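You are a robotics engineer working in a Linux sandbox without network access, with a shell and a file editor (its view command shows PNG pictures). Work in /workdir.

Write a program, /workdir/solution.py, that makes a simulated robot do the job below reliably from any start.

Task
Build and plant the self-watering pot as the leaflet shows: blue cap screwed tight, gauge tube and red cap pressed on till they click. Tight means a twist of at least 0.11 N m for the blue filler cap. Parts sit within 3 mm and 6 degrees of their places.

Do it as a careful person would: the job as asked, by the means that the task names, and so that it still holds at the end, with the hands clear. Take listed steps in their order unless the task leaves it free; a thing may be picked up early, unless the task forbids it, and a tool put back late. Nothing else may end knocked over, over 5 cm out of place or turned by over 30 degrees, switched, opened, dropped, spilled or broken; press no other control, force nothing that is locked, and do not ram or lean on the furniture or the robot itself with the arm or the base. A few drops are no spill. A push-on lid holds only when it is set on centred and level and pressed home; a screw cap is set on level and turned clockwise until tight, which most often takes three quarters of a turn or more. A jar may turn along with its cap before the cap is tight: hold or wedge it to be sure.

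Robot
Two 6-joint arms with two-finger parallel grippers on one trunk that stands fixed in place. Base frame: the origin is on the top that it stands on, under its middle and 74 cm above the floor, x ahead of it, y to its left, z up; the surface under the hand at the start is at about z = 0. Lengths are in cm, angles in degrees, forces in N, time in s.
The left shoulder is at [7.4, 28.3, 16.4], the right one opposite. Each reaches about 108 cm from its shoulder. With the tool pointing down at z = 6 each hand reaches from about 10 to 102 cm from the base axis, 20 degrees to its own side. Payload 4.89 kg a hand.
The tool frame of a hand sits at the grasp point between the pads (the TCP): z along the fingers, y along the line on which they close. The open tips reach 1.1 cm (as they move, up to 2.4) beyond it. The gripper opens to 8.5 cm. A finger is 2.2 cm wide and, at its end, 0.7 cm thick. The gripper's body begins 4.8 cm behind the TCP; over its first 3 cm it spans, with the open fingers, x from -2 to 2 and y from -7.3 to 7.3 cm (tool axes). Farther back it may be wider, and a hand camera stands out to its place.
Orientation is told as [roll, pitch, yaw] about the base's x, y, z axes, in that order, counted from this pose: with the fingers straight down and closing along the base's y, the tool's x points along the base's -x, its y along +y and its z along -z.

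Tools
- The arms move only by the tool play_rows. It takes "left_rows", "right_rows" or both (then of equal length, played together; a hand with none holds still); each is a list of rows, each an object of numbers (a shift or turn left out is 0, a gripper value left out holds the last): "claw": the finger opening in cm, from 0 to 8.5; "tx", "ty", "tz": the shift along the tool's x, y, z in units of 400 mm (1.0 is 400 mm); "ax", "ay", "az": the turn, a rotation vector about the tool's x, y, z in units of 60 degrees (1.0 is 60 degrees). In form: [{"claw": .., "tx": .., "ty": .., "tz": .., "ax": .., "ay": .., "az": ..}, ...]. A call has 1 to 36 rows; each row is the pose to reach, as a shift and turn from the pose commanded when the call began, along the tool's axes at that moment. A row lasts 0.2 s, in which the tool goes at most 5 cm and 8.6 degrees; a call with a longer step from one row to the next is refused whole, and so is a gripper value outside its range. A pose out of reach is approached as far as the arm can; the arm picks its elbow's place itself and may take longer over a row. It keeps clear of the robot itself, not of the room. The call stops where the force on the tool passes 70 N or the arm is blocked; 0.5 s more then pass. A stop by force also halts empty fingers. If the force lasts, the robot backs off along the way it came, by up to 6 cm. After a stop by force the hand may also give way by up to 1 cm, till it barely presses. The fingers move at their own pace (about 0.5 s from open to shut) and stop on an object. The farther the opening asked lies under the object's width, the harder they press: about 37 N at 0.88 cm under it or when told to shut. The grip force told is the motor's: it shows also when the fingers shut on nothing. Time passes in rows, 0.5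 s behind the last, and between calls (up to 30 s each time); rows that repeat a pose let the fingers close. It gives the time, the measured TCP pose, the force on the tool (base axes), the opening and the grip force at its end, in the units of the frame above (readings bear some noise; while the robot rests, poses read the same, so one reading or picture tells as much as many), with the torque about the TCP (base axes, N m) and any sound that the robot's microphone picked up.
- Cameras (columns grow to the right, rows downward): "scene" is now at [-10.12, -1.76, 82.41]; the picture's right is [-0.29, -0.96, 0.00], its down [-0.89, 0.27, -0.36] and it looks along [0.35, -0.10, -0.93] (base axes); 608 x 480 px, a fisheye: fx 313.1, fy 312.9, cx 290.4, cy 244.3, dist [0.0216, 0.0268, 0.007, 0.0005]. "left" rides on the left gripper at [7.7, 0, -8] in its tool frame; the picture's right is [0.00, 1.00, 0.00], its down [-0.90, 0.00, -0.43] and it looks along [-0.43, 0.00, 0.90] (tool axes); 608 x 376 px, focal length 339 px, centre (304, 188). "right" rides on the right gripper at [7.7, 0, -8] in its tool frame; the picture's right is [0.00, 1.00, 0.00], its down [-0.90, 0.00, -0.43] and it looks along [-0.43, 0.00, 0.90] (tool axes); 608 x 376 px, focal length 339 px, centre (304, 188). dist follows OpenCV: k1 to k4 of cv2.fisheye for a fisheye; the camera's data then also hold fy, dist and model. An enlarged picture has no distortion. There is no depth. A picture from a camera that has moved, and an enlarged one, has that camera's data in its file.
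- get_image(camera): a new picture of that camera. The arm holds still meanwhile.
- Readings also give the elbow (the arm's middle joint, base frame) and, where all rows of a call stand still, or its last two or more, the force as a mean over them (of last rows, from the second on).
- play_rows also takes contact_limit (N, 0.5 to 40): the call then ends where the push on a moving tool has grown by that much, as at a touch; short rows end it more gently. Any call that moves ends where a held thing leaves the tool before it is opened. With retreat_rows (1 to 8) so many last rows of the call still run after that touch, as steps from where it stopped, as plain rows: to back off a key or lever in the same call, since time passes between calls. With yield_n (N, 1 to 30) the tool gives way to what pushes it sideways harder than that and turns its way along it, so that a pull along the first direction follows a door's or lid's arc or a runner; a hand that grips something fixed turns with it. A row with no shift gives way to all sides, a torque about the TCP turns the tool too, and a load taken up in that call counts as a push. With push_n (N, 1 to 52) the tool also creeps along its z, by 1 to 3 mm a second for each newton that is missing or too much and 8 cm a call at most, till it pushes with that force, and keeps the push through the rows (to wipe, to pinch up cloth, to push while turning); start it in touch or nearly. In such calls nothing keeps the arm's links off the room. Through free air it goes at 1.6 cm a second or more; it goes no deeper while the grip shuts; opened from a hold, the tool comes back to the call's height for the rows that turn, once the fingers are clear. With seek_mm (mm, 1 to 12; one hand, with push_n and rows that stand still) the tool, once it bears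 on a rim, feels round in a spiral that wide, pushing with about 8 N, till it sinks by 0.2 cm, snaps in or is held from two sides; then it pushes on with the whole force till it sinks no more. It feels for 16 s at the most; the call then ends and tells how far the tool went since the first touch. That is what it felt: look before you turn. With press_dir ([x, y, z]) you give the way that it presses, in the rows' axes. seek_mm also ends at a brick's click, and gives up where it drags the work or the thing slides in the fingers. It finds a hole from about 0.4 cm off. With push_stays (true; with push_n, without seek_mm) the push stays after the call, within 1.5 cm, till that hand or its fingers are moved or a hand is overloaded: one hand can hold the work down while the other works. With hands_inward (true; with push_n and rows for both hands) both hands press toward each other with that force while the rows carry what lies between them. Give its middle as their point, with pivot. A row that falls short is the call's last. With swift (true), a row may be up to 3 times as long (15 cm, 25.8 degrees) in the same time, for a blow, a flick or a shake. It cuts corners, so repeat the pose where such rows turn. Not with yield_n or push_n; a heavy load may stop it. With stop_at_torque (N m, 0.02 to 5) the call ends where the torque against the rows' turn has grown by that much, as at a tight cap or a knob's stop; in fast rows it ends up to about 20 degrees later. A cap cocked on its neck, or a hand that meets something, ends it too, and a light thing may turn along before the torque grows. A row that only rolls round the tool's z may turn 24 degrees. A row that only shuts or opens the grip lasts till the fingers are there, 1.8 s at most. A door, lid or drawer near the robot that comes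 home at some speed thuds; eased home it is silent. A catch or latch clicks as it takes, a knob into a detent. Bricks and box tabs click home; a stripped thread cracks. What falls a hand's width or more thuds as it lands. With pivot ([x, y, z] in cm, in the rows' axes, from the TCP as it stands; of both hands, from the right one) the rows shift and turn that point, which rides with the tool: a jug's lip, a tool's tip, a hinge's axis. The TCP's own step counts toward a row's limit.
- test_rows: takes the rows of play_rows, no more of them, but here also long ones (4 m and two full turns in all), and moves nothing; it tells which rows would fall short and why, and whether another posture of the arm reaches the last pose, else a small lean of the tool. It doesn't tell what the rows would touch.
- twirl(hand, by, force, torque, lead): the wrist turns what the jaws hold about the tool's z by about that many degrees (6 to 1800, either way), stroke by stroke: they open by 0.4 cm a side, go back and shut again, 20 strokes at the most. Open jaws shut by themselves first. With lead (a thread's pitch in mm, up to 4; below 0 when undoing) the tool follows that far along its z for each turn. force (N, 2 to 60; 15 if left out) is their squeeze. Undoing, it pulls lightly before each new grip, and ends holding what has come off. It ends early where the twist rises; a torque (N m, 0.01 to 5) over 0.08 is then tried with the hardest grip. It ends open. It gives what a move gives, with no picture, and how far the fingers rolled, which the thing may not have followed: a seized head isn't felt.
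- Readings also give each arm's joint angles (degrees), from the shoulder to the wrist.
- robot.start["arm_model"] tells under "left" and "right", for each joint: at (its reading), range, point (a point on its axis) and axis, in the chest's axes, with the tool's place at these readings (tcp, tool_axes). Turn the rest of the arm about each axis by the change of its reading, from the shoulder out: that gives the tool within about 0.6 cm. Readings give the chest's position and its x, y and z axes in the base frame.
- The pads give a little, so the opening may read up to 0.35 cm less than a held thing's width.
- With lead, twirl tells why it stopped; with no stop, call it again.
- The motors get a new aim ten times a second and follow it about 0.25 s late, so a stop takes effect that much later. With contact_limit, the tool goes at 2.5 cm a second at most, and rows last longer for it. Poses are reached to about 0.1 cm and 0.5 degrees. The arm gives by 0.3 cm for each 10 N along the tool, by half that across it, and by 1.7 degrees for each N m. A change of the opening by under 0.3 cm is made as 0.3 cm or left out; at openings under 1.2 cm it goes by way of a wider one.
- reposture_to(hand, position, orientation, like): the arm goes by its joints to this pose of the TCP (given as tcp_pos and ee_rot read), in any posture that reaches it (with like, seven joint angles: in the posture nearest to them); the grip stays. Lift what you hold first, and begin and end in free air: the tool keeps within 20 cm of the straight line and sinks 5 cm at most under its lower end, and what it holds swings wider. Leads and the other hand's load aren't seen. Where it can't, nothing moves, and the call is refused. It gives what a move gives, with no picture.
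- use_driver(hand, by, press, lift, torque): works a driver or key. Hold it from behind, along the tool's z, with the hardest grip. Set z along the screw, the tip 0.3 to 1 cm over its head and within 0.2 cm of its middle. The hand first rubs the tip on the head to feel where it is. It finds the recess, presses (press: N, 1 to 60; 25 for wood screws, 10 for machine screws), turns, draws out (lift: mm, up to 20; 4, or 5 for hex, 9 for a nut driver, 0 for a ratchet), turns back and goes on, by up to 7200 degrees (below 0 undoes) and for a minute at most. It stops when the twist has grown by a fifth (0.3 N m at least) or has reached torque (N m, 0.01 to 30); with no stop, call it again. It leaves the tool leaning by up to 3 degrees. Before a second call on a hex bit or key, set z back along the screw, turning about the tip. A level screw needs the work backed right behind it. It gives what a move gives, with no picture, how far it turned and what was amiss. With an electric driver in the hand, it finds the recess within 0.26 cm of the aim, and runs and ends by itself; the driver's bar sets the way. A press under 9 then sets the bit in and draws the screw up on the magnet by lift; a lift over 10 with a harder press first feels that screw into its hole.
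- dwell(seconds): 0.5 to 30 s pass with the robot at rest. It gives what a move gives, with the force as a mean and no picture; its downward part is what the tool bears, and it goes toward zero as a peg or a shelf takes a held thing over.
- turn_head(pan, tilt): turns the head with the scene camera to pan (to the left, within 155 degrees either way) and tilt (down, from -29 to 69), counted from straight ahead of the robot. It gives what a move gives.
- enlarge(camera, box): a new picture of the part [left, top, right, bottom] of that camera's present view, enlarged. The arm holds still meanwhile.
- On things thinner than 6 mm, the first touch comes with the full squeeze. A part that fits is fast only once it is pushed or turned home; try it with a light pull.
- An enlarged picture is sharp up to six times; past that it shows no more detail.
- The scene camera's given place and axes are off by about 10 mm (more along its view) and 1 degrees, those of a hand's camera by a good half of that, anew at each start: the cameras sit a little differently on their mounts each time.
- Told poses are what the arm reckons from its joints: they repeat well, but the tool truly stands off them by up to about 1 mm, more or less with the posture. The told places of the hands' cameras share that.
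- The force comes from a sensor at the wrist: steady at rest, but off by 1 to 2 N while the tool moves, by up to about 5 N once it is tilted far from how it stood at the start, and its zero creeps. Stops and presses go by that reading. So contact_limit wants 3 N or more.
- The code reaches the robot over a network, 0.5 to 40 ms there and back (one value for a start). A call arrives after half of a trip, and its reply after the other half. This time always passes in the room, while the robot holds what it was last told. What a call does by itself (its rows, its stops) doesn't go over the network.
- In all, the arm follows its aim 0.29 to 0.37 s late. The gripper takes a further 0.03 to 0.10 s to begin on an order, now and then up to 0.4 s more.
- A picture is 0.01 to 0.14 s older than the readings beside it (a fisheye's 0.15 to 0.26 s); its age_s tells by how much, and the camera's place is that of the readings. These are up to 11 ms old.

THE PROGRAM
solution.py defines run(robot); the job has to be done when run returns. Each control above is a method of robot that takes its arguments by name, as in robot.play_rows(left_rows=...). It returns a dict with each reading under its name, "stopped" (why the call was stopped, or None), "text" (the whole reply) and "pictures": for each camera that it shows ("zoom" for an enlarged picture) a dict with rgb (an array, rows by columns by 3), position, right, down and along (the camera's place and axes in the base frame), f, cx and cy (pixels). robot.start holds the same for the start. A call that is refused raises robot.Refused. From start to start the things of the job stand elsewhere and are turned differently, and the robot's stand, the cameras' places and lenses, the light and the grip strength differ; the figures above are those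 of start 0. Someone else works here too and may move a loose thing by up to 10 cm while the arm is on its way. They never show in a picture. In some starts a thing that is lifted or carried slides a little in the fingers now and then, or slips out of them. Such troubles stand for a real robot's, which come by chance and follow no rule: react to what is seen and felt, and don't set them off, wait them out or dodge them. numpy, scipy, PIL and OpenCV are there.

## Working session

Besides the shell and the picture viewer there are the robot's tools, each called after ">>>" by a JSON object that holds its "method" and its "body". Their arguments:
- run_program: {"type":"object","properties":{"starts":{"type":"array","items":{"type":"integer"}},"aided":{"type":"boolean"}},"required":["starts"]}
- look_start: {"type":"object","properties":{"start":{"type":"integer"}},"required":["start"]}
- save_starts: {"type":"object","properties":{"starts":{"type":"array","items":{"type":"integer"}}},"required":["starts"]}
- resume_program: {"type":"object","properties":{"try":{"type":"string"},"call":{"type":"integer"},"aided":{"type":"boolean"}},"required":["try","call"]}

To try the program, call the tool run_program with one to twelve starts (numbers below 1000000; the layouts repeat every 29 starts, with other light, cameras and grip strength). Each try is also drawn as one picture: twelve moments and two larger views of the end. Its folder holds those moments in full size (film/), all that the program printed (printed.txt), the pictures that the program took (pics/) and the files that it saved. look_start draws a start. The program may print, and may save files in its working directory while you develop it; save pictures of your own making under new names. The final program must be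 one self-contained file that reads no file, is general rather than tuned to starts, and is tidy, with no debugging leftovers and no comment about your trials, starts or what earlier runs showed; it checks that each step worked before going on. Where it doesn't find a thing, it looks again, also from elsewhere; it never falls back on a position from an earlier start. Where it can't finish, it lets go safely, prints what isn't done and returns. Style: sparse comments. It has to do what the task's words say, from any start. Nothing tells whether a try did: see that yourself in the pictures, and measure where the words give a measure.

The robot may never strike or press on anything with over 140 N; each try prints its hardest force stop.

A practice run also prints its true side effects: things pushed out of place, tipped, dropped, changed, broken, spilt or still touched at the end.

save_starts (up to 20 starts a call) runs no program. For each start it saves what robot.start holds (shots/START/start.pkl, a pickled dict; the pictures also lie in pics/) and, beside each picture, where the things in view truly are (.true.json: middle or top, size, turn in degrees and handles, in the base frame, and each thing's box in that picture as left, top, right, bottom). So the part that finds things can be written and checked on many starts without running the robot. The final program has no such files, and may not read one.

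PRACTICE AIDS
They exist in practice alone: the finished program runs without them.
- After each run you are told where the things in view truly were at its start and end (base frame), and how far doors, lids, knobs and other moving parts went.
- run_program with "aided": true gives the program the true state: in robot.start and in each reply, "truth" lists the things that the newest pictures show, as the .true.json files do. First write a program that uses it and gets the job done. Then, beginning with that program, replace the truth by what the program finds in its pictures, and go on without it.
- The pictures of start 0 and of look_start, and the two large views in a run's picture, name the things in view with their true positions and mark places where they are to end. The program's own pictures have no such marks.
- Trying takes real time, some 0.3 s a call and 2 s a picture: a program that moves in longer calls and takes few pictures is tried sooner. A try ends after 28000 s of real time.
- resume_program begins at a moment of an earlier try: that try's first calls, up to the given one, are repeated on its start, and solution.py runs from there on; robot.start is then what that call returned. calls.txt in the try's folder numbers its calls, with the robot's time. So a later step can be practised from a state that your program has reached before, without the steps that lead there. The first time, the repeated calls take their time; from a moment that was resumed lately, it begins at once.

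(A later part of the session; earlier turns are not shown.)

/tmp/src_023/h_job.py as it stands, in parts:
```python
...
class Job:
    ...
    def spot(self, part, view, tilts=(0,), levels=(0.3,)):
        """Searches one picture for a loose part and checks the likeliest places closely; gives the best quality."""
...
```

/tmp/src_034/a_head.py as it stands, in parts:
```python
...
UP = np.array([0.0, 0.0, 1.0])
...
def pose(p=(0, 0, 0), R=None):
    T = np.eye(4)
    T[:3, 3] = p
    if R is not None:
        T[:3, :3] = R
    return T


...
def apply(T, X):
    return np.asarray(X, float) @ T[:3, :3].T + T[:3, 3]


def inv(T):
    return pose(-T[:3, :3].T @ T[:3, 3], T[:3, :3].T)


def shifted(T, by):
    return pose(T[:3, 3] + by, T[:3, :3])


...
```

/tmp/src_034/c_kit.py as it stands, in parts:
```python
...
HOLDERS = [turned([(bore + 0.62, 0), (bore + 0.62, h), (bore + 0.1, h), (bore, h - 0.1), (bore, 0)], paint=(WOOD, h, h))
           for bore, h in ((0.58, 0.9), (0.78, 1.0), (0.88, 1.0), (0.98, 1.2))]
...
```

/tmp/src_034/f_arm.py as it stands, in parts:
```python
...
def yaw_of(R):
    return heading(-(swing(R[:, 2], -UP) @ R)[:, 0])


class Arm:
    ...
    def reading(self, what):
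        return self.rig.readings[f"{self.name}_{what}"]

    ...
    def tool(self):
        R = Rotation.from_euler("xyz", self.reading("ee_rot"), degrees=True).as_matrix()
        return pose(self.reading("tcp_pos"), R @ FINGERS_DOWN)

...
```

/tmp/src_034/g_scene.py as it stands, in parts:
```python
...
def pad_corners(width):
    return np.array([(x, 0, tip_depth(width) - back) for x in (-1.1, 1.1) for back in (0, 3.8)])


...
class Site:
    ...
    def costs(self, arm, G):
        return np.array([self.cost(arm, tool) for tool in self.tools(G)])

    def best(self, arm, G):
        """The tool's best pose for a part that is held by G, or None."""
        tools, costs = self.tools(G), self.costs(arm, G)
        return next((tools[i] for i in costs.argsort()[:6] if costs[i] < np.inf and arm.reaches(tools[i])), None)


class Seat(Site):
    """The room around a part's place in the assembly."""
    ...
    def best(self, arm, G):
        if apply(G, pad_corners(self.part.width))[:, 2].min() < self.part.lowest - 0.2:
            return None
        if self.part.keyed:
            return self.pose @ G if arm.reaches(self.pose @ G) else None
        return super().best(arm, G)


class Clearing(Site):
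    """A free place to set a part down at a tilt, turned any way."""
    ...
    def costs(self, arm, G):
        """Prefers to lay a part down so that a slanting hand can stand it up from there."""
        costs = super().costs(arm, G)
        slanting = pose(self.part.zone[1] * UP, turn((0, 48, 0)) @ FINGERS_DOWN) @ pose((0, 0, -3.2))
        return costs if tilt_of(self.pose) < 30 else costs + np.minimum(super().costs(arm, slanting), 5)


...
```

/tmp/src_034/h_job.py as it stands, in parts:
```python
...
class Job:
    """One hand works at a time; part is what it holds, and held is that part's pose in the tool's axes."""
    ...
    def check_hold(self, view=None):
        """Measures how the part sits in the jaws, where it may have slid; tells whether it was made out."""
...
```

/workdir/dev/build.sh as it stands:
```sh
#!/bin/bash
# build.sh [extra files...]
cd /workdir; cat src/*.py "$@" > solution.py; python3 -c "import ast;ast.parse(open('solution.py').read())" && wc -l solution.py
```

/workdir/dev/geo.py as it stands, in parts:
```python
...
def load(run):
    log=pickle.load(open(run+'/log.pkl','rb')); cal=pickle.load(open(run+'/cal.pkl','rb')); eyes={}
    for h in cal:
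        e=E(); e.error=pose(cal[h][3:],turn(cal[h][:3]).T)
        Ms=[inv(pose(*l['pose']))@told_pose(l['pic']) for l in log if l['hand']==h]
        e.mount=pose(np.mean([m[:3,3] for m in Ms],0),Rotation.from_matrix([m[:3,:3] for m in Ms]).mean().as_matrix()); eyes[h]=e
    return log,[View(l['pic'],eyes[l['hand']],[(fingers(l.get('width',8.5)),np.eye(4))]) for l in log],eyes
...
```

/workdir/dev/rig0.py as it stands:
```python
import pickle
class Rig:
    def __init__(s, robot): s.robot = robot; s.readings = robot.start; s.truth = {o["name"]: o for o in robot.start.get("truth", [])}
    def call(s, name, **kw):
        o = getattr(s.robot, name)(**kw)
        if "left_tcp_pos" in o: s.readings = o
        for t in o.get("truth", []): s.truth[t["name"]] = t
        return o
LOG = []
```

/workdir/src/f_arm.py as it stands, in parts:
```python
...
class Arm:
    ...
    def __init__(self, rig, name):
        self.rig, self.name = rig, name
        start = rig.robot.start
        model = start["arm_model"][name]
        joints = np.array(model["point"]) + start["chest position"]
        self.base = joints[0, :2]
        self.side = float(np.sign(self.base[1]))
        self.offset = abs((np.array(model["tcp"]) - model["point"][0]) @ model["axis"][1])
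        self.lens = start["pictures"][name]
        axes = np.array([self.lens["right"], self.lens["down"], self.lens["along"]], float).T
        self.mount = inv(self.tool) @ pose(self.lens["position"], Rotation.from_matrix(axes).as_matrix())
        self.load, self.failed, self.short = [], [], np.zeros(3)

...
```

```bash
cd /workdir && ls runs/036_start71 && tail -75 runs/036_start71/calls.txt | cut -c1-260; ls runs/036_start71/pics | tail -30; cat dev/trace.py dev/x1.py
```

```text
calls.txt
film
film.png
pics
printed.txt
solution.py
257 431.5 s test_rows
258 435.8 s play_rows
259 435.8 s enlarge
260 437.1 s play_rows
261 444.8 s play_rows
262 444.8 s enlarge
263 446.2 s play_rows
264 447.6 s play_rows
265 450.1 s play_rows
266 450.1 s enlarge
267 450.2 s test_rows
268 451.7 s play_rows
269 454.4 s play_rows
270 454.4 s get_image
271 454.6 s enlarge
272 454.7 s enlarge
273 456.1 s play_rows
274 456.1 s enlarge
275 461.7 s play_rows
276 461.7 s enlarge
277 464.1 s play_rows
278 464.1 s enlarge
279 466.0 s play_rows
280 483.6 s play_rows
281 487.3 s play_rows
282 489.2 s play_rows
283 491.7 s play_rows
284 493.0 s play_rows
285 493.0 s get_image
286 493.2 s enlarge
287 494.7 s play_rows
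288 498.9 s play_rows
289 500.8 s test_rows
290 500.8 s test_rows
291 505.1 s play_rows
292 506.6 s play_rows
293 506.6 s enlarge
294 507.9 s play_rows
295 514.8 s play_rows
296 514.8 s enlarge
297 516.1 s play_rows
298 517.8 s play_rows
299 520.3 s play_rows
300 520.3 s enlarge
301 520.5 s test_rows
302 520.5 s test_rows
303 520.6 s test_rows
304 520.6 s test_rows
305 520.6 s test_rows
306 520.6 s test_rows
307 523.1 s play_rows
308 523.1 s test_rows
309 523.1 s test_rows
310 523.1 s test_rows
311 523.2 s test_rows
312 523.2 s test_rows
313 523.2 s test_rows
314 525.7 s play_rows
315 525.7 s test_rows
316 525.7 s test_rows
317 525.8 s test_rows
318 525.8 s test_rows
319 525.8 s test_rows
320 525.8 s test_rows
321 525.9 s test_rows
322 525.9 s test_rows
323 525.9 s test_rows
324 525.9 s test_rows
325 525.9 s test_rows
326 525.9 s test_rows
327 531.9 s play_rows
328 533.4 s play_rows
329 535.8 s play_rows
330 537.3 s play_rows
331 541.6 s play_rows
289_zoom.json
289_zoom.png
295_zoom.json
295_zoom.png
299_zoom.json
299_zoom.png
303_zoom.json
303_zoom.png
307_left.json
307_left.png
308_zoom.json
308_zoom.png
309_zoom.json
309_zoom.png
311_zoom.json
311_zoom.png
314_zoom.json
314_zoom.png
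316_zoom.json
316_zoom.png
324_left.json
324_left.png
325_zoom.json
325_zoom.png
332_zoom.json
332_zoom.png
336_zoom.json
336_zoom.png
340_zoom.json
340_zoom.png


# dev tracing
import time as _time, os as _os, pickle as _pickle, sys as _sys
_os.makedirs("ov", exist_ok=True)
_LOG = open("log.txt", "w"); _N = [0]; _RIG = [None]; _FITS = []
np.set_printoptions(precision=2, suppress=True, linewidth=170)
def log(*a):
    t = _RIG[0].readings["time"] if _RIG[0] else 0
    print("%6.1f" % t, *a, file=_LOG, flush=True)
_NAMES = {id(v): k for k, v in list(globals().items()) if isinstance(v, Shape)}
_Scene = Scene.__init__
def _si(self):
    _Scene(self)
    for i, p in enumerate(self.parts): _NAMES.setdefault(id(p.mouth), "M%d" % i)
Scene.__init__ = _si
_NAMES.update({id(h): "H%d" % i for i, h in enumerate(HOLDERS)})
def _pack(v):
    return dict(jpg=cv2.imencode(".jpg", v.rgb, [1, 95])[1], f=v.f, cx=v.centre[0] + .5, cy=v.centre[1] + .5, tool=v.tool, pose=v.pose,
                width=2 * (v.blockers[0][0].boxes[0][0][1] + .08), load=[(_NAMES.get(id(s)), X) for s, X in v.blockers[1:]])
_fit = fit
def fit(shape, T, views, leeway, reach=0.5, others=(), *a, **k):
    T2, q = _fit(shape, T, views, leeway, reach, others, *a, **k)
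    f = _sys._getframe(1); who = f.f_code.co_name
    if who == "examine": who = f.f_back.f_code.co_name + str(len(views))
    if who.startswith("<") or who in ("tank_in",): return T2, q
    v = views[-1]; _N[0] += 1
    im = np.ascontiguousarray(v.rgb[..., ::-1]).copy()
    p = Probe(v, shape, T2, .1, others)
    if len(p.points):
        tr = p.nearest(np.zeros(len(p.points)), max(.025, 1.2 * p.pixel))[1]
        for (x, y), t in zip(v.project(p.points), tr):
            cv2.circle(im, (int(round(x * 16)), int(round(y * 16))), 14, (0, 255, 0) if t > .3 else (255, 0, 255), -1, cv2.LINE_AA, 4)
    name = _NAMES.get(id(shape), "?")
    _pickle.dump(dict(shape=name, T=T, T2=T2, leeway=leeway, reach=reach, a=a, k=k, others=[(_NAMES.get(id(s)), X) for s, X in others],
                      views=[_pack(x) for x in views]), open("ov/%03d.pkl" % _N[0], "wb"))
    cv2.putText(im, "%d %s %s q%.2f" % (_N[0], who, name, q), (4, 20), 0, .7, (0, 255, 255), 2)
    cv2.imwrite("ov/%03d.jpg" % _N[0], im)
    d = T2[:3, 3] - T[:3, 3]; r = turn_vector(T2[:3, :3] @ T[:3, :3].T)
    if who == "check_hold": d, r = d @ v.tool[:3, :3], r @ v.tool[:3, :3]
    log("#%d" % _N[0], who, name, "q%.2f p%.2f n%d" % (q, v.painted(shape, T2, others), len(p.points)), "at", T2[:3, 3], "d", d, "r", r.round(1), "t%.0f" % tilt_of(T2))
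    return T2, q
_call = Rig.call
def _logged(self, name, **k):
    _RIG[0] = self
    o = _call(self, name, **k)
    if name in ("play_rows", "twirl"):
        h = k.get("hand") or ("left" if "left_rows" in k else "right")
        extra = {a: b for a, b in k.items() if not a.endswith("_rows")}
        snd = [l for l in o["text"].split("\n") if not l.startswith(("time", "left_", "right_", "chest", "head pan", "left joints", "right joints", "stopped"))]
        if extra or o["stopped"] or snd:
            log(" ", h[0], name, extra, "tcp", np.array(o[h + "_tcp_pos"]), "F", np.array(o[h + "_contact_force"]), "M", np.array(o[h + "_moment"]), "w", o[h + "_width"], (o["stopped"] or "")[:110], *snd)
    return o
Rig.call = _logged
_choose = choose_grasp
def choose_grasp(arm, source, target):
    t = _time.process_time(); G = _choose(arm, source, target)
    if G is None: log("no grasp", arm.name, source.part.name)
    else:
        T = source.pose @ G
        log("grasp", source.part.name, arm.name, type(target).__name__, "%.0f>%.0f" % (tilt_of(source.pose), tilt_of(target.pose)), "lean %.0f yaw %.0f twist %.0f room %.2f" % (angle(T[:3, 2], -UP), yaw_of(T[:3, :3]), arm.twist(T), source.room(T)), "G", G[:3, 3], "%.1fs" % (_time.process_time() - t))
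    return G
_ce = camera_error
def camera_error(v, t):
    o = _ce(v, t); log("camera", o[0][:3, 3], turn_vector(o[0][:3, :3]), "tank", o[1][:2, 3], "%.1f misfit %.3f" % (heading(o[1][:3, 0]), o[2])); return o
_grip = Arm.grip
def _g(self, w):
    _grip(self, w); log("  grip %.2f ->" % w, self.width, self.reading("grasp_force"), "F", np.array(self.reading("contact_force")))
Arm.grip = _g
_call3 = Rig.call; _TF = open("tests.txt", "w")
def _c3(self, name, **k):
    o = _call3(self, name, **k)
    if name == "test_rows":
        a = self.arms["right_rows" in k]; r = list(k.values())[0]; n = len(r); r = r[-1]
        T = a.tool @ pose([40 * r["t" + c] for c in "xyz"], turn([60 * r["a" + c] for c in "xyz"]))
        _print("%.1f" % self.readings["time"], a.name, T[:3, 3].round(1), "dir", T[:3, 2].round(2), "far %.1f twist %.0f n%d" % (a.wrist(T)[0], a.twist(T), n), o["text"].replace("\n", " ")[:330], file=_TF, flush=True)
    return o
Rig.call = _c3
_fnd = Job.plan
def _pl(self, part):
    sc = self.scene
    _pickle.dump(dict(part=sc.parts.index(part), poses=[(p.pose, p.placed) for p in [sc.tank, *sc.parts]], trays=sc.trays, holders=[(HOLDERS.index(s), T) for s, T in sc.holders]), open("ov/scene_%04d.pkl" % self.rig.readings["time"], "wb"))
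    return _fnd(self, part)
Job.plan = _pl

_print = print
def print(*a, **k):
    _print(*a, **k)
    if not k: log("PRINT", *a)
_lower = Job.lower
def _l(self):
    try: _lower(self)
    finally:
        if self.part: log("rest", self.part.name, "%.2f" % self.height())
Job.lower = _l
_install = Job.install
def _i(self, part):
    log("==", part.name); _install(self, part)
Job.install = _i
```

```bash
cd /workdir && dev/build.sh dev/trace.py dev/x1.py && ls dev && cat dev/mont.py && python3 dev/mont.py /tmp/m71.png 3 0.7 runs/036_start71/pics/{332,336,340}_zoom.png
```

```text
1670 solution.py
allslides.py
ba.py
base0.py
build.sh
cal.py
cal2.py
e1.py
e2.py
e3.py
e4.py
e5.py
g1.py
g2.py
g3.py
geo.py
holdstat.py
lib.py
meas.py
mont.py
qstat.py
rig0.py
seats.py
showlog.py
slides.py
sub.py
summ.py
t1.py
t_a.py
t_c.py
t_f.py
t_f2.py
t_grip.py
t_m.py
t_p.py
t_plan.py
t_s.py
t_slide.py
trace.py
x1.py
x2.py
x3.py
x4.py
x5.py
xs.py
import sys, cv2, numpy as np
def montage(ims, cols, scale=1.0, labels=None):
    ims=[cv2.resize(i,None,fx=scale,fy=scale,interpolation=cv2.INTER_AREA) if scale!=1 else i.copy() for i in ims]
    H=max(i.shape[0] for i in ims); W=max(i.shape[1] for i in ims)
    rows=(len(ims)+cols-1)//cols
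    out=np.zeros((rows*H,cols*W,3),np.uint8)
    for k,i in enumerate(ims):
        if labels: cv2.putText(i,str(labels[k]),(3,14),0,0.45,(0,255,255),1)
        out[k//cols*H:k//cols*H+i.shape[0],k%cols*W:k%cols*W+i.shape[1]]=i
    return out
if __name__=="__main__":
    out,cols,scale=sys.argv[1],int(sys.argv[2]),float(sys.argv[3])
    fs=sys.argv[4:]; flip=False
    if fs[0]=='flip': flip=True; fs=fs[1:]
    ims=[cv2.imread(f) for f in fs]
    if flip: ims=[np.ascontiguousarray(i[::-1,::-1]) for i in ims]
    cv2.imwrite(out,montage(ims,cols,scale,[f.split('/')[-1][:-4] for f in fs]))
```

>>> {"method": "run_program", "body": {"starts": [71]}}

```text
start 71: the program ran to its end; ended at 627 s after 368 calls; force stops 0; side effects: none; picture: runs/037_start71/film.png
truly, at the start (base frame, cm): pot tank middle [38.1, 6.7, 2.8], turned 61.0 degrees; grey deck middle [50.0, 35.3, 2.2], turned -1.0 degrees; green strainer middle [24.6, -9.8, 1.7], turned -41.0 degrees; black inner pot middle [41.0, -21.0, 2.6], turned -90.0 degrees; baby alocasia middle [40.3, -31.0, 4.5], turned -90.0 degrees; blue filler cap middle [34.2, -23.9, 1.6], turned 161.0 degrees; clear gauge tube middle [28.0, 25.5, 2.9], turned -90.0 degrees; red gauge cap middle [26.2, -16.4, 1.1], turned 33.0 degrees; self-watering pot leaflet middle [60.7, 1.6, 13.3], turned -90.0 degrees; teal planter tray middle [35.0, -26.0, 0.8], turned -90.0 degrees; blue planter tray middle [35.0, 32.0, 0.8], turned -90.0 degrees
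truly, at the end (base frame, cm): pot tank middle [38.1, 6.7, 2.8], turned 61.0 degrees; clay wick middle [36.2, 3.2, 2.2], turned -89.0 degrees; yellow float middle [36.6, 9.9, 4.6], turned 177.0 degrees; grey deck middle [38.2, 6.7, 5.5], turned 60.0 degrees; black inner pot middle [36.2, 3.2, 5.3], turned -44.0 degrees; baby alocasia middle [36.0, 3.4, 7.7], turned 61.0 degrees; blue filler cap middle [42.5, 10.3, 6.4], turned -150.0 degrees; clear gauge tube middle [36.7, 9.9, 7.6], turned -119.0 degrees; red gauge cap middle [36.7, 9.9, 10.0], turned 15.0 degrees
red cap: the red cap is not where it was
The pot is built and planted.
```

```bash
cd /workdir && awk '/== red cap/{f=1} f' runs/037_start71/log.txt | head -70 | cut -c1-220; awk '$1>490' runs/037_start71/tests.txt | cut -c1-420 | head -30
```

```text
 458.4 == red cap
 464.5 grasp red cap right Seat 0>0 lean 0 yaw 90 twist 63 room 0.60 G [0.   0.   2.61] 1.9s
 472.1 #137 refit1 RED_CAP q0.05 p0.00 n202 at [ 26.26 -16.03   0.4 ] d [-0.    0.36  0.  ] r [0. 0. 0.] t0
 472.1 PRINT red cap: the red cap is not where it was
 478.8 #138 sightings1 RED_CAP q0.42 p0.43 n205 at [ 32.54 -17.06   1.8 ] d [-0.07  0.04  0.  ] r [0. 0. 0.] t180
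 478.8 #139 sightings1 RED_CAP q0.90 p0.38 n178 at [ 32.57 -17.06   0.4 ] d [-0.04  0.04  0.  ] r [0. 0. 0.] t0
 478.8 #140 sightings1 RED_CAP q0.21 p0.36 n193 at [ 32.25 -16.05   1.62] d [-0.11 -0.01 -0.  ] r [-0.1 -0.  -1.1] t90
 486.8 #141 confirm2 RED_CAP q0.87 p0.43 n203 at [ 32.6  -17.06   0.22] d [ 0.03 -0.   -0.18] r [ 0.3 -0.3  0. ] t0
 486.8 grasp red cap right Seat 0>0 lean 0 yaw 60 twist 38 room 0.95 G [0.   0.   2.91] 3.0s
 494.9 #142 refit1 RED_CAP q0.74 p0.65 n201 at [ 32.6  -16.96   0.22] d [0.  0.1 0. ] r [0. 0. 0.] t0
 503.1   r play_rows {'contact_limit': 5} tcp [ 32.66 -16.93   3.15] F [-0.7  0.7  0. ] M [-0.09 -0.12  0.01] w 4.8 
 503.1 #143 refit1 RED_CAP q0.73 p0.58 n201 at [ 32.59 -16.95   0.22] d [-0.01  0.    0.  ] r [0. 0. 0.] t0
 506.0   grip 1.24 -> 2.45 25.2 F [-0.7  0.7  0.1]
 508.4 #144 check_hold RED_CAP q0.79 p0.44 n173 at [ 32.59 -16.99   2.13] d [ 0.01 -0.06 -0.17] r [-0.3 -0.5 -0. ] t1
 508.4 #145 check_hold RED_CAP q0.28 p0.33 n198 at [ 32.58 -16.97   0.86] d [-0.   -0.04 -0.  ] r [-0.1  0.2 -0. ] t0
 508.4 #146 check_hold RED_CAP q0.84 p0.42 n175 at [ 32.58 -17.01   2.17] d [ 0.03 -0.06 -0.81] r [-0.6 -0.6  0. ] t1
 508.4 #147 check_hold RED_CAP q0.85 p0.41 n175 at [ 32.58 -17.02   2.18] d [ 0.04 -0.06 -0.42] r [-0.6 -0.5 -0. ] t1
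 508.4 #148 check_hold RED_CAP q0.86 p0.40 n174 at [ 32.57 -17.03   2.2 ] d [ 0.06 -0.05  0.06] r [-0.6 -0.5  0. ] t1
 508.4 #149 check_hold RED_CAP q0.86 p0.40 n175 at [ 32.57 -17.04   2.2 ] d [ 0.07 -0.05  0.45] r [-0.6 -0.4  0. ] t1
 508.4 #150 check_hold RED_CAP q0.86 p0.39 n176 at [ 32.56 -17.05   2.21] d [ 0.08 -0.05  0.84] r [-0.6 -0.4  0. ] t1
 514.2 #151 track_assembly ? q0.69 p1.00 n877 at [38.15  6.87  0.  ] d [-0.02  0.17  0.  ] r [ 0.  0. -0.] t0
 514.2 #152 check_hold RED_CAP q0.83 p0.42 n176 at [36.7   9.72 13.15] d [ 0.01  0.   -0.  ] r [-0.2  0.3  0. ] t1
 514.2 #153 check_hold RED_CAP q0.77 p0.44 n177 at [36.7   9.73 13.14] d [-0.01  0.    0.01] r [-0.1 -0.2 -0. ] t0
 514.2 #154 track_mouth TUBE q0.62 p1.00 n394 at [36.73  9.92  5.1 ] d [ 0.05 -0.01  0.  ] r [0. 0. 0.] t0
 516.1 #155 check_hold RED_CAP q0.78 p0.44 n173 at [36.8   9.88 10.46] d [-0.    0.01  0.01] r [-0.2  0.1  0. ] t0
 517.5 #156 check_hold RED_CAP q0.79 p0.45 n171 at [36.8   9.88 10.47] d [-0.  0.  0.] r [-0.1 -0.  -0. ] t0
 518.9 #157 check_hold RED_CAP q0.79 p0.45 n170 at [36.8   9.89 10.47] d [-0.  0.  0.] r [-0.1  0.   0. ] t0
 523.7   r play_rows {'contact_limit': 4} tcp [36.77 10.09 12.1 ] F [-1.   1.   0.5] M [-0.13 -0.18  0.01] w 2.45 stopped in row 15 (right hand): the force on the tool changed by as much as was asked; the commanded pose 
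 523.7 rest red cap 0.12
 527.4   r play_rows {'contact_limit': 24} tcp [36.82 10.12 11.65] F [-2.5 -0.9 15.3] M [-0.23 -0.08  0.03] w 2.45  heard: snap
 529.7   grip 3.24 -> 3.24 0.1 F [-0.9  1.   0. ]
 533.4 #158 track_assembly ? q0.70 p1.00 n923 at [38.14  6.84  0.  ] d [-0.06 -0.02  0.  ] r [ 0.  0. -0.] t0
 533.4 #159 inspect RED_CAP q0.82 p0.56 n202 at [36.72  9.92  9.38] d [0.05 0.01 0.08] r [0.4 0.  0. ] t0
 533.4 #160 inspect RED_CAP q0.82 p0.54 n202 at [36.7   9.9   9.43] d [ 0.03 -0.01 -0.67] r [0.4 0.  0. ] t0
 533.4 == inner pot
 533.4 grasp inner pot right Seat 0>0 lean 0 yaw 15 twist 3 room 1.00 G [0.   0.   5.29] 0.4s
 539.1 #161 refit1 POT q0.80 p0.35 n343 at [ 41.04 -20.96   0.4 ] d [-0.01  0.01  0.  ] r [0. 0. 0.] t0
 547.4   r play_rows {'contact_limit': 5} tcp [ 41.1  -20.99   5.77] F [-0.7  0.9  0.3] M [-0.13 -0.11  0.02] w 7.99 
 547.4 #162 refit1 POT q0.77 p0.29 n339 at [ 41.07 -20.95   0.4 ] d [0.02 0.02 0.  ] r [0. 0. 0.] t0
 550.2   grip 4.40 -> 5.57 24.5 F [-1.7  0.7  1.4]
 552.7 #163 check_hold POT q0.76 p0.33 n329 at [ 41.01 -20.98   2.17] d [ 0.05 -0.02  0.01] r [ 0.   0.1 -0. ] t0
 557.2 #164 track_assembly ? q0.72 p1.00 n787 at [38.12  6.79  0.  ] d [-0.02 -0.06  0.  ] r [0. 0. 0.] t0
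 557.2 #165 check_hold POT q0.76 p0.49 n329 at [36.18  3.27  9.3 ] d [ 0.01  0.   -0.  ] r [0.  0.1 0. ] t0
 557.2 #166 check_hold POT q0.74 p0.52 n317 at [36.18  3.26  9.3 ] d [ 0. -0. -0.] r [ 0.  0. -0.] t0
 557.2 #167 track_mouth M7 q0.68 p1.00 n171 at [38.15  6.8   5.1 ] d [0.04 0.06 0.  ] r [0. 0. 0.] t0
 559.2 #168 check_hold POT q0.73 p0.51 n313 at [36.17  3.3   6.71] d [ 0.02 -0.   -0.02] r [-0.   0.1  0. ] t0
 559.2 #169 track_mouth M7 q0.65 p1.00 n211 at [38.16  6.79  5.1 ] d [ 0.01 -0.    0.  ] r [0. 0. 0.] t0
 560.7 #170 check_hold POT q0.72 p0.51 n313 at [36.17  3.29  6.72] d [ 0. -0. -0.] r [0. 0. 0.] t0
 560.7 #171 track_mouth M7 q0.61 p1.00 n212 at [38.16  6.8   5.1 ] d [-0.    0.01  0.  ] r [0. 0. 0.] t0
 562.2 #172 check_hold POT q0.71 p0.50 n313 at [36.14  3.27  6.62] d [ 0.  0. -0.] r [ 0. -0.  0.] t0
 562.2 #173 track_mouth M7 q0.68 p1.00 n186 at [38.13  6.81  5.1 ] d [-0.03  0.01  0.  ] r [0. 0. 0.] t0
 569.2   r play_rows {'contact_limit': 4} tcp [36.21  3.41  8.41] F [-0.6  1.   0.9] M [-0.13 -0.09  0.03] w 5.57 stopped in row 31 (right hand): the force on the tool changed by as much as was asked; the commanded pose 
 569.2 rest inner pot -0.06
 570.7   grip 6.40 -> 6.43 0.0 F [-0.9  0.9  0.4]
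 573.2 #174 track_assembly ? q0.72 p1.00 n724 at [38.1   6.79  0.  ] d [-0.04 -0.07  0.  ] r [0.  0.  0.1] t0
 573.2 #175 inspect POT q0.74 p0.67 n272 at [36.17  3.32  3.08] d [ 0.04  0.06 -0.07] r [-0.3  0.1 -0. ] t0
 573.2 #176 inspect POT q0.74 p0.67 n272 at [36.17  3.3   3.1 ] d [ 0.03  0.05 -0.85] r [-0.4  0.2  0. ] t0
 573.2 == plant
 573.2 grasp plant right Seat 0>0 lean 0 yaw -15 twist -11 room 0.71 G [0.   0.   6.25] 0.5s
 580.4 #177 refit1 PLANT q0.63 p0.50 n302 at [ 40.06 -31.01   0.4 ] d [-0.01 -0.03  0.  ] r [0.  0.  0.4] t0
 589.4   r play_rows {'contact_limit': 5} tcp [ 40.05 -31.     6.6 ] F [-1.6  1.1  0.3] M [-0.15 -0.23  0.03] w 6.43 
 589.4 #178 refit1 PLANT q0.59 p0.59 n246 at [ 40.1  -31.02   0.4 ] d [ 0.04 -0.01  0.  ] r [ 0.   0.  -0.1] t0
 592.2   grip 2.90 -> 4.03 25.0 F [-1.4  1.1  1.1]
 594.5 #179 check_hold PLANT q0.58 p0.58 n231 at [ 40.05 -31.     2.19] d [-0.02 -0.02  0.01] r [-0.1 -0.2 -0. ] t0
 601.5 #180 track_assembly ? q0.62 p1.00 n1021 at [38.1   6.79  0.  ] d [-0. -0.  0.] r [0. 0. 0.] t0
 601.5 #181 check_hold PLANT q0.57 p0.55 n231 at [36.3   3.21 10.33] d [ 0.06 -0.01 -0.01] r [ 0.   0.5 -0.1] t1
 601.5 #182 check_hold PLANT q0.58 p0.56 n230 at [36.3   3.21 10.34] d [ 0.  0. -0.] r [ 0.  0. -0.] t1
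 601.5 #183 track_mouth POT q0.50 p0.73 n192 at [36.17  3.3   3.15] d [0.03 0.05 0.  ] r [0. 0. 0.] t0
 603.4 #184 check_hold PLANT q0.54 p0.61 n231 at [36.17  3.28  7.93] d [ 0.03 -0.   -0.01] r [-0.   0.1  0.1] t0
 603.4 #185 check_hold PLANT q0.43 p0.44 n279 at [35.89  3.55  6.92] d [-0.35 -0.   -0.1 ] r [-0.1 -4.6  1.2] t5
508.4 right [36.4  9.4 10.9] dir [ 0.01 -0.01 -1.  ] far 59.9 twist -1 n11 every row is in reach
533.4 right [ 40.5 -21.3   4.7] dir [-0.  0. -1.] far 40.3 twist 3 n11 every row is in reach
533.4 right [35.8  2.8  7.4] dir [ 0. -0. -1.] far 53.8 twist 19 n6 every row is in reach
552.7 right [35.8  2.9  7.5] dir [ 0.01  0.   -1.  ] far 53.7 twist 19 n7 every row is in reach
573.2 right [ 39.5 -31.2   5.6] dir [-0.  0. -1.] far 35.2 twist -10 n12 every row is in reach
573.2 right [35.8  2.7  8.9] dir [ 0.  0. -1.] far 53.8 twist 94 n12 every row is in reach
594.5 right [35.8  2.7  8.9] dir [ 0.01 -0.01 -1.  ] far 53.8 twist 94 n15 every row is in reach
```

View /tmp/m71.png

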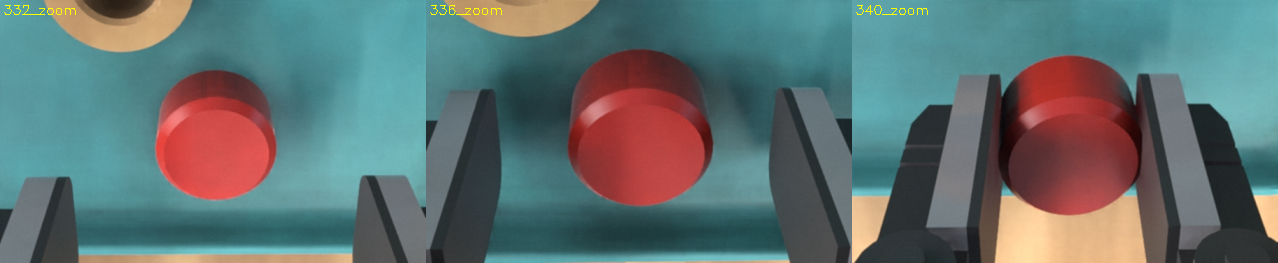

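```bash
cd /workdir && ls runs/037_start71/ov/scene_* && cat > dev/r71.py <<'EOF'

def run(robot):
    job = Job(robot); sc = job.scene; arm = job.arm
    d = _pickle.load(open("/workdir/runs/037_start71/ov/scene_0458.pkl", "rb"))
    for p, (T, placed) in zip([sc.tank, *sc.parts], d["poses"]): p.pose, p.placed = T, placed
    sc.trays = d["trays"]; sc.holders = [(HOLDERS[i], T) for i, T in d["holders"]]
    part = sc.red
    _print("base", arm.base, "tool", arm.tool[:3, 3], yaw_of(arm.tool[:3, :3]), "part", part.pose[:3, 3], arm.reading("joint angles"))
    job.part, job.held = part, inv(arm.tool) @ shifted(part.pose, 1.8 * UP); part.pose = None
    arm.load = [(part.shape, job.held)]
    job.check_hold()
    _print("held", job.held[:3, 3], "pad low", apply(inv(job.held), pad_corners(part.width))[:, 2].min())
    _print("seat", Seat(sc, part).best(arm, inv(job.held)))
    c = Clearing(sc, part, arm, 0); c.pose = shifted(c.pose, 0.6 * UP)
    _print("spot", c.spot[:3, 3], c.costs(arm, inv(job.held)))
    _print("clearing", c.best(arm, inv(job.held)))
EOF
sed -i 's/self.lens = start\["pictures"\]\[name\]/self.lens = start["pictures"][name]/' src/*.py; ls src; grep -n "pictures" dev/e*.py dev/t_*.py dev/x*.py dev/rig0.py | head -20
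```

```text
runs/037_start71/ov/scene_0077.pkl
runs/037_start71/ov/scene_0123.pkl
runs/037_start71/ov/scene_0161.pkl
runs/037_start71/ov/scene_0208.pkl
runs/037_start71/ov/scene_0254.pkl
runs/037_start71/ov/scene_0409.pkl
runs/037_start71/ov/scene_0458.pkl
runs/037_start71/ov/scene_0486.pkl
runs/037_start71/ov/scene_0533.pkl
runs/037_start71/ov/scene_0573.pkl
a_head.py
b_shape.py
c_kit.py
d_view.py
e_find.py
f_arm.py
g_scene.py
h_job.py
```

>>> {"method": "save_starts", "body": {"starts": [71]}}

```text
shots/71: start.pkl, pics/000_scene.true.json, pics/000_right.true.json, pics/000_left.true.json
```

```bash
cd /workdir && python3 - <<'EOF'
s=open('dev/r71.py').read()
s=s.replace('''    job = Job(robot); sc''','''    now = robot.start
    class R:
        Refused = robot.Refused
        start = _pickle.load(open("/workdir/shots/71/start.pkl", "rb"))
        def __getattr__(self, n): return getattr(robot, n)
    job = Job(R()); job.rig.readings = now; sc''')
open('dev/r71.py','w').write(s)
EOF
dev/build.sh dev/trace.py dev/x1.py dev/r71.py
```

```text
1691 solution.py
```

>>> {"method": "resume_program", "body": {"try": "036_start71", "call": 299}}

```text
start 71: the program ran to its end; ended at 521 s after 8 calls; force stops 0; side effects: planter tip is still touched; picture: runs/039_start71/film.png
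truly, at the start (base frame, cm): pot tank middle [38.1, 6.7, 2.8], turned 61.0 degrees; grey deck middle [50.0, 35.3, 2.2], turned -1.0 degrees; green strainer middle [24.6, -9.8, 1.7], turned -41.0 degrees; black inner pot middle [41.0, -21.0, 2.6], turned -90.0 degrees; baby alocasia middle [40.3, -31.0, 4.5], turned -90.0 degrees; blue filler cap middle [34.2, -23.9, 1.6], turned 161.0 degrees; clear gauge tube middle [28.0, 25.5, 2.9], turned -90.0 degrees; red gauge cap middle [26.2, -16.4, 1.1], turned 33.0 degrees; self-watering pot leaflet middle [60.7, 1.6, 13.3], turned -90.0 degrees; teal planter tray middle [35.0, -26.0, 0.8], turned -90.0 degrees; blue planter tray middle [35.0, 32.0, 0.8], turned -90.0 degrees
truly, at the end (base frame, cm): pot tank middle [38.1, 6.7, 2.8], turned 61.0 degrees; grey deck middle [38.2, 6.7, 5.5], turned 61.0 degrees; baby alocasia middle [40.3, -31.0, 4.5], turned -90.0 degrees; blue filler cap middle [42.5, 10.3, 6.4], turned 164.0 degrees; clear gauge tube middle [36.8, 9.8, 7.6], turned -86.0 degrees; red gauge cap middle [26.1, -16.4, 3.0], turned 33.0 degrees; teal planter tray middle [35.0, -26.0, 0.8], turned -90.0 degrees; self-watering pot leaflet middle [60.7, 1.6, 13.3], turned -90.0 degrees; drip tube middle [26.5, -57.0, 0.2]; drip tube middle [26.5, -58.9, 0.2]; drip tube middle [26.5, -60.8, 0.2]
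base [  6.01 -42.  ] tool [ 26.14 -16.37   4.8 ] 90.3000872665069 part [ 26.26 -16.39   0.4 ] [27.7, -8.3, 0.0, 147.1, 138.8, 90.1, -62.6]
held [-0.23  0.1   2.49] pad low 0.06921803067335697
seat [[ 0.02 -1.    0.   36.8 ]
 [-1.   -0.02 -0.01  9.56]
 [ 0.01 -0.   -1.   11.79]
 [ 0.    0.    0.    1.  ]]
spot [ 27.04 -28.06   0.4 ] [0.   0.   0.02 0.05 0.08 0.13 0.19 0.26 0.34 0.44 0.54  inf  inf  inf 0.59 0.48 0.38 0.29 0.22 0.15 0.1  0.06 0.03 0.01]
clearing None
```

```bash
cd /workdir && cat runs/039_start71/tests.txt | cut -c1-700; cat runs/039_start71/log.txt; cat runs/039_start71/calls.txt | tail -10; grep -n "def reaches" -A6 src/f_arm.py
```

```text
520.3 right [36.5  9.  10.8] dir [ 0.   -0.01 -1.  ] far 59.6 twist 45 n11 every row is in reach
520.3 right [ 26.3 -28.5   2.5] dir [-0.01 -0.   -1.  ] far 24.6 twist -2 n12 right hand would fall short: row 12 (row 12: the arm would meet the robot's body; short by 0.8 cm and 0.0 degrees; no clear posture reaches the last pose from here; it does with the tool turned by [-15.0, 0.0, 0.0] degrees about the base axes)
520.3 right [ 26.4 -28.5   2.5] dir [-0.01 -0.   -1.  ] far 24.6 twist 13 n12 right hand would fall short: row 12 (row 12: the arm would meet the robot's body; short by 0.8 cm and 0.0 degrees; no clear posture reaches the last pose from here; it does with the tool turned by [-15.0, -4.0, 0.0] degrees about the base axes)
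520.3 right [ 26.3 -28.4   2.5] dir [-0.01  0.   -1.  ] far 24.5 twist -17 n13 right hand would fall short: row 13 (row 13: the arm would meet the robot's body; short by 0.8 cm and 0.0 degrees; no clear posture reaches the last pose from here; it does with the tool turned by [-14.0, 4.0, 0.0] degrees about the base axes)
520.3 right [ 26.4 -28.6   2.5] dir [-0.01 -0.   -1.  ] far 24.6 twist 28 n11 right hand would fall short: row 11 (row 11: the arm would meet the robot's body; short by 0.8 cm and 0.0 degrees; no clear posture reaches the last pose from here; it does with the tool turned by [-14.0, 4.0, 0.0] degrees about the base axes)
520.3 right [ 26.3 -28.4   2.5] dir [-0.01  0.   -1.  ] far 24.5 twist -32 n13 right hand would fall short: row 13 (row 13: the arm would meet the robot's body; short by 0.8 cm and 0.0 degrees; no clear posture reaches the last pose from here; it does with the tool turned by [-13.0, 8.0, 0.0] degrees about the base axes)
520.3 right [ 26.5 -28.6   2.5] dir [-0.01 -0.01 -1.  ] far 24.6 twist 43 n7 right hand would fall short: row 7 (row 7: the arm would meet the robot's body; short by 0.8 cm and 0.0 degrees; no clear posture reaches the last pose from here; it does with the tool turned by [-15.0, 0.0, 0.0] degrees about the base axes)
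 520.3 #1 check_hold RED_CAP q0.61 p0.48 n174 at [ 26.05 -16.15   2.31] d [-0.24  0.21 -0.11] r [ 0.1 -0.3  0. ] t0
 520.3 #2 check_hold RED_CAP q0.13 p0.37 n183 at [ 26.22 -16.38   1.25] d [-0.01  0.04 -0.15] r [ 0.   0.3 -0. ] t0
 520.3 #3 check_hold RED_CAP q0.12 p0.37 n180 at [ 26.22 -16.4    1.39] d [0.01 0.04 0.21] r [ 0.  -1.1  0. ] t1
 520.3 #4 check_hold RED_CAP q0.36 p0.46 n171 at [ 26.12 -16.38   2.56] d [-0.01  0.14 -0.56] r [-0.1  1.4 -0. ] t1
 520.3 #5 check_hold RED_CAP q0.34 p0.44 n159 at [ 26.13 -16.42   2.62] d [ 0.03  0.13 -0.12] r [-0.   1.6 -0. ] t2
 520.3 #6 check_hold RED_CAP q0.34 p0.45 n158 at [ 26.13 -16.43   2.64] d [0.04 0.13 0.26] r [-0.   1.1 -0. ] t1
 520.3 #7 check_hold RED_CAP q0.29 p0.47 n170 at [ 26.19 -16.46   2.74] d [0.07 0.07 0.56] r [0.  2.7 0. ] t3
298 517.8 s play_rows
299 520.3 s play_rows
300 520.3 s enlarge
301 520.7 s test_rows
302 520.8 s test_rows
303 520.8 s test_rows
304 520.8 s test_rows
305 520.8 s test_rows
306 520.8 s test_rows
307 520.8 s test_rows
115:    def reaches(self, T):
116-        """Tells whether the hand can come down to T, with a little to spare toward the arm's own base."""
117-        T = shifted(T, 0.6 * unit((*(self.base - T[:2, 3]), 0)))
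118-        poses = self.path(self.tool, shifted(T, 14 * UP), 15, 25) + [shifted(T, z * UP) for z in range(11, -2, -3)]
119-        return "every row is in reach" in self.rig.call("test_rows", **self.rows(poses))["text"]
120-
121-    def picture(self, around=None, radius=None):
```

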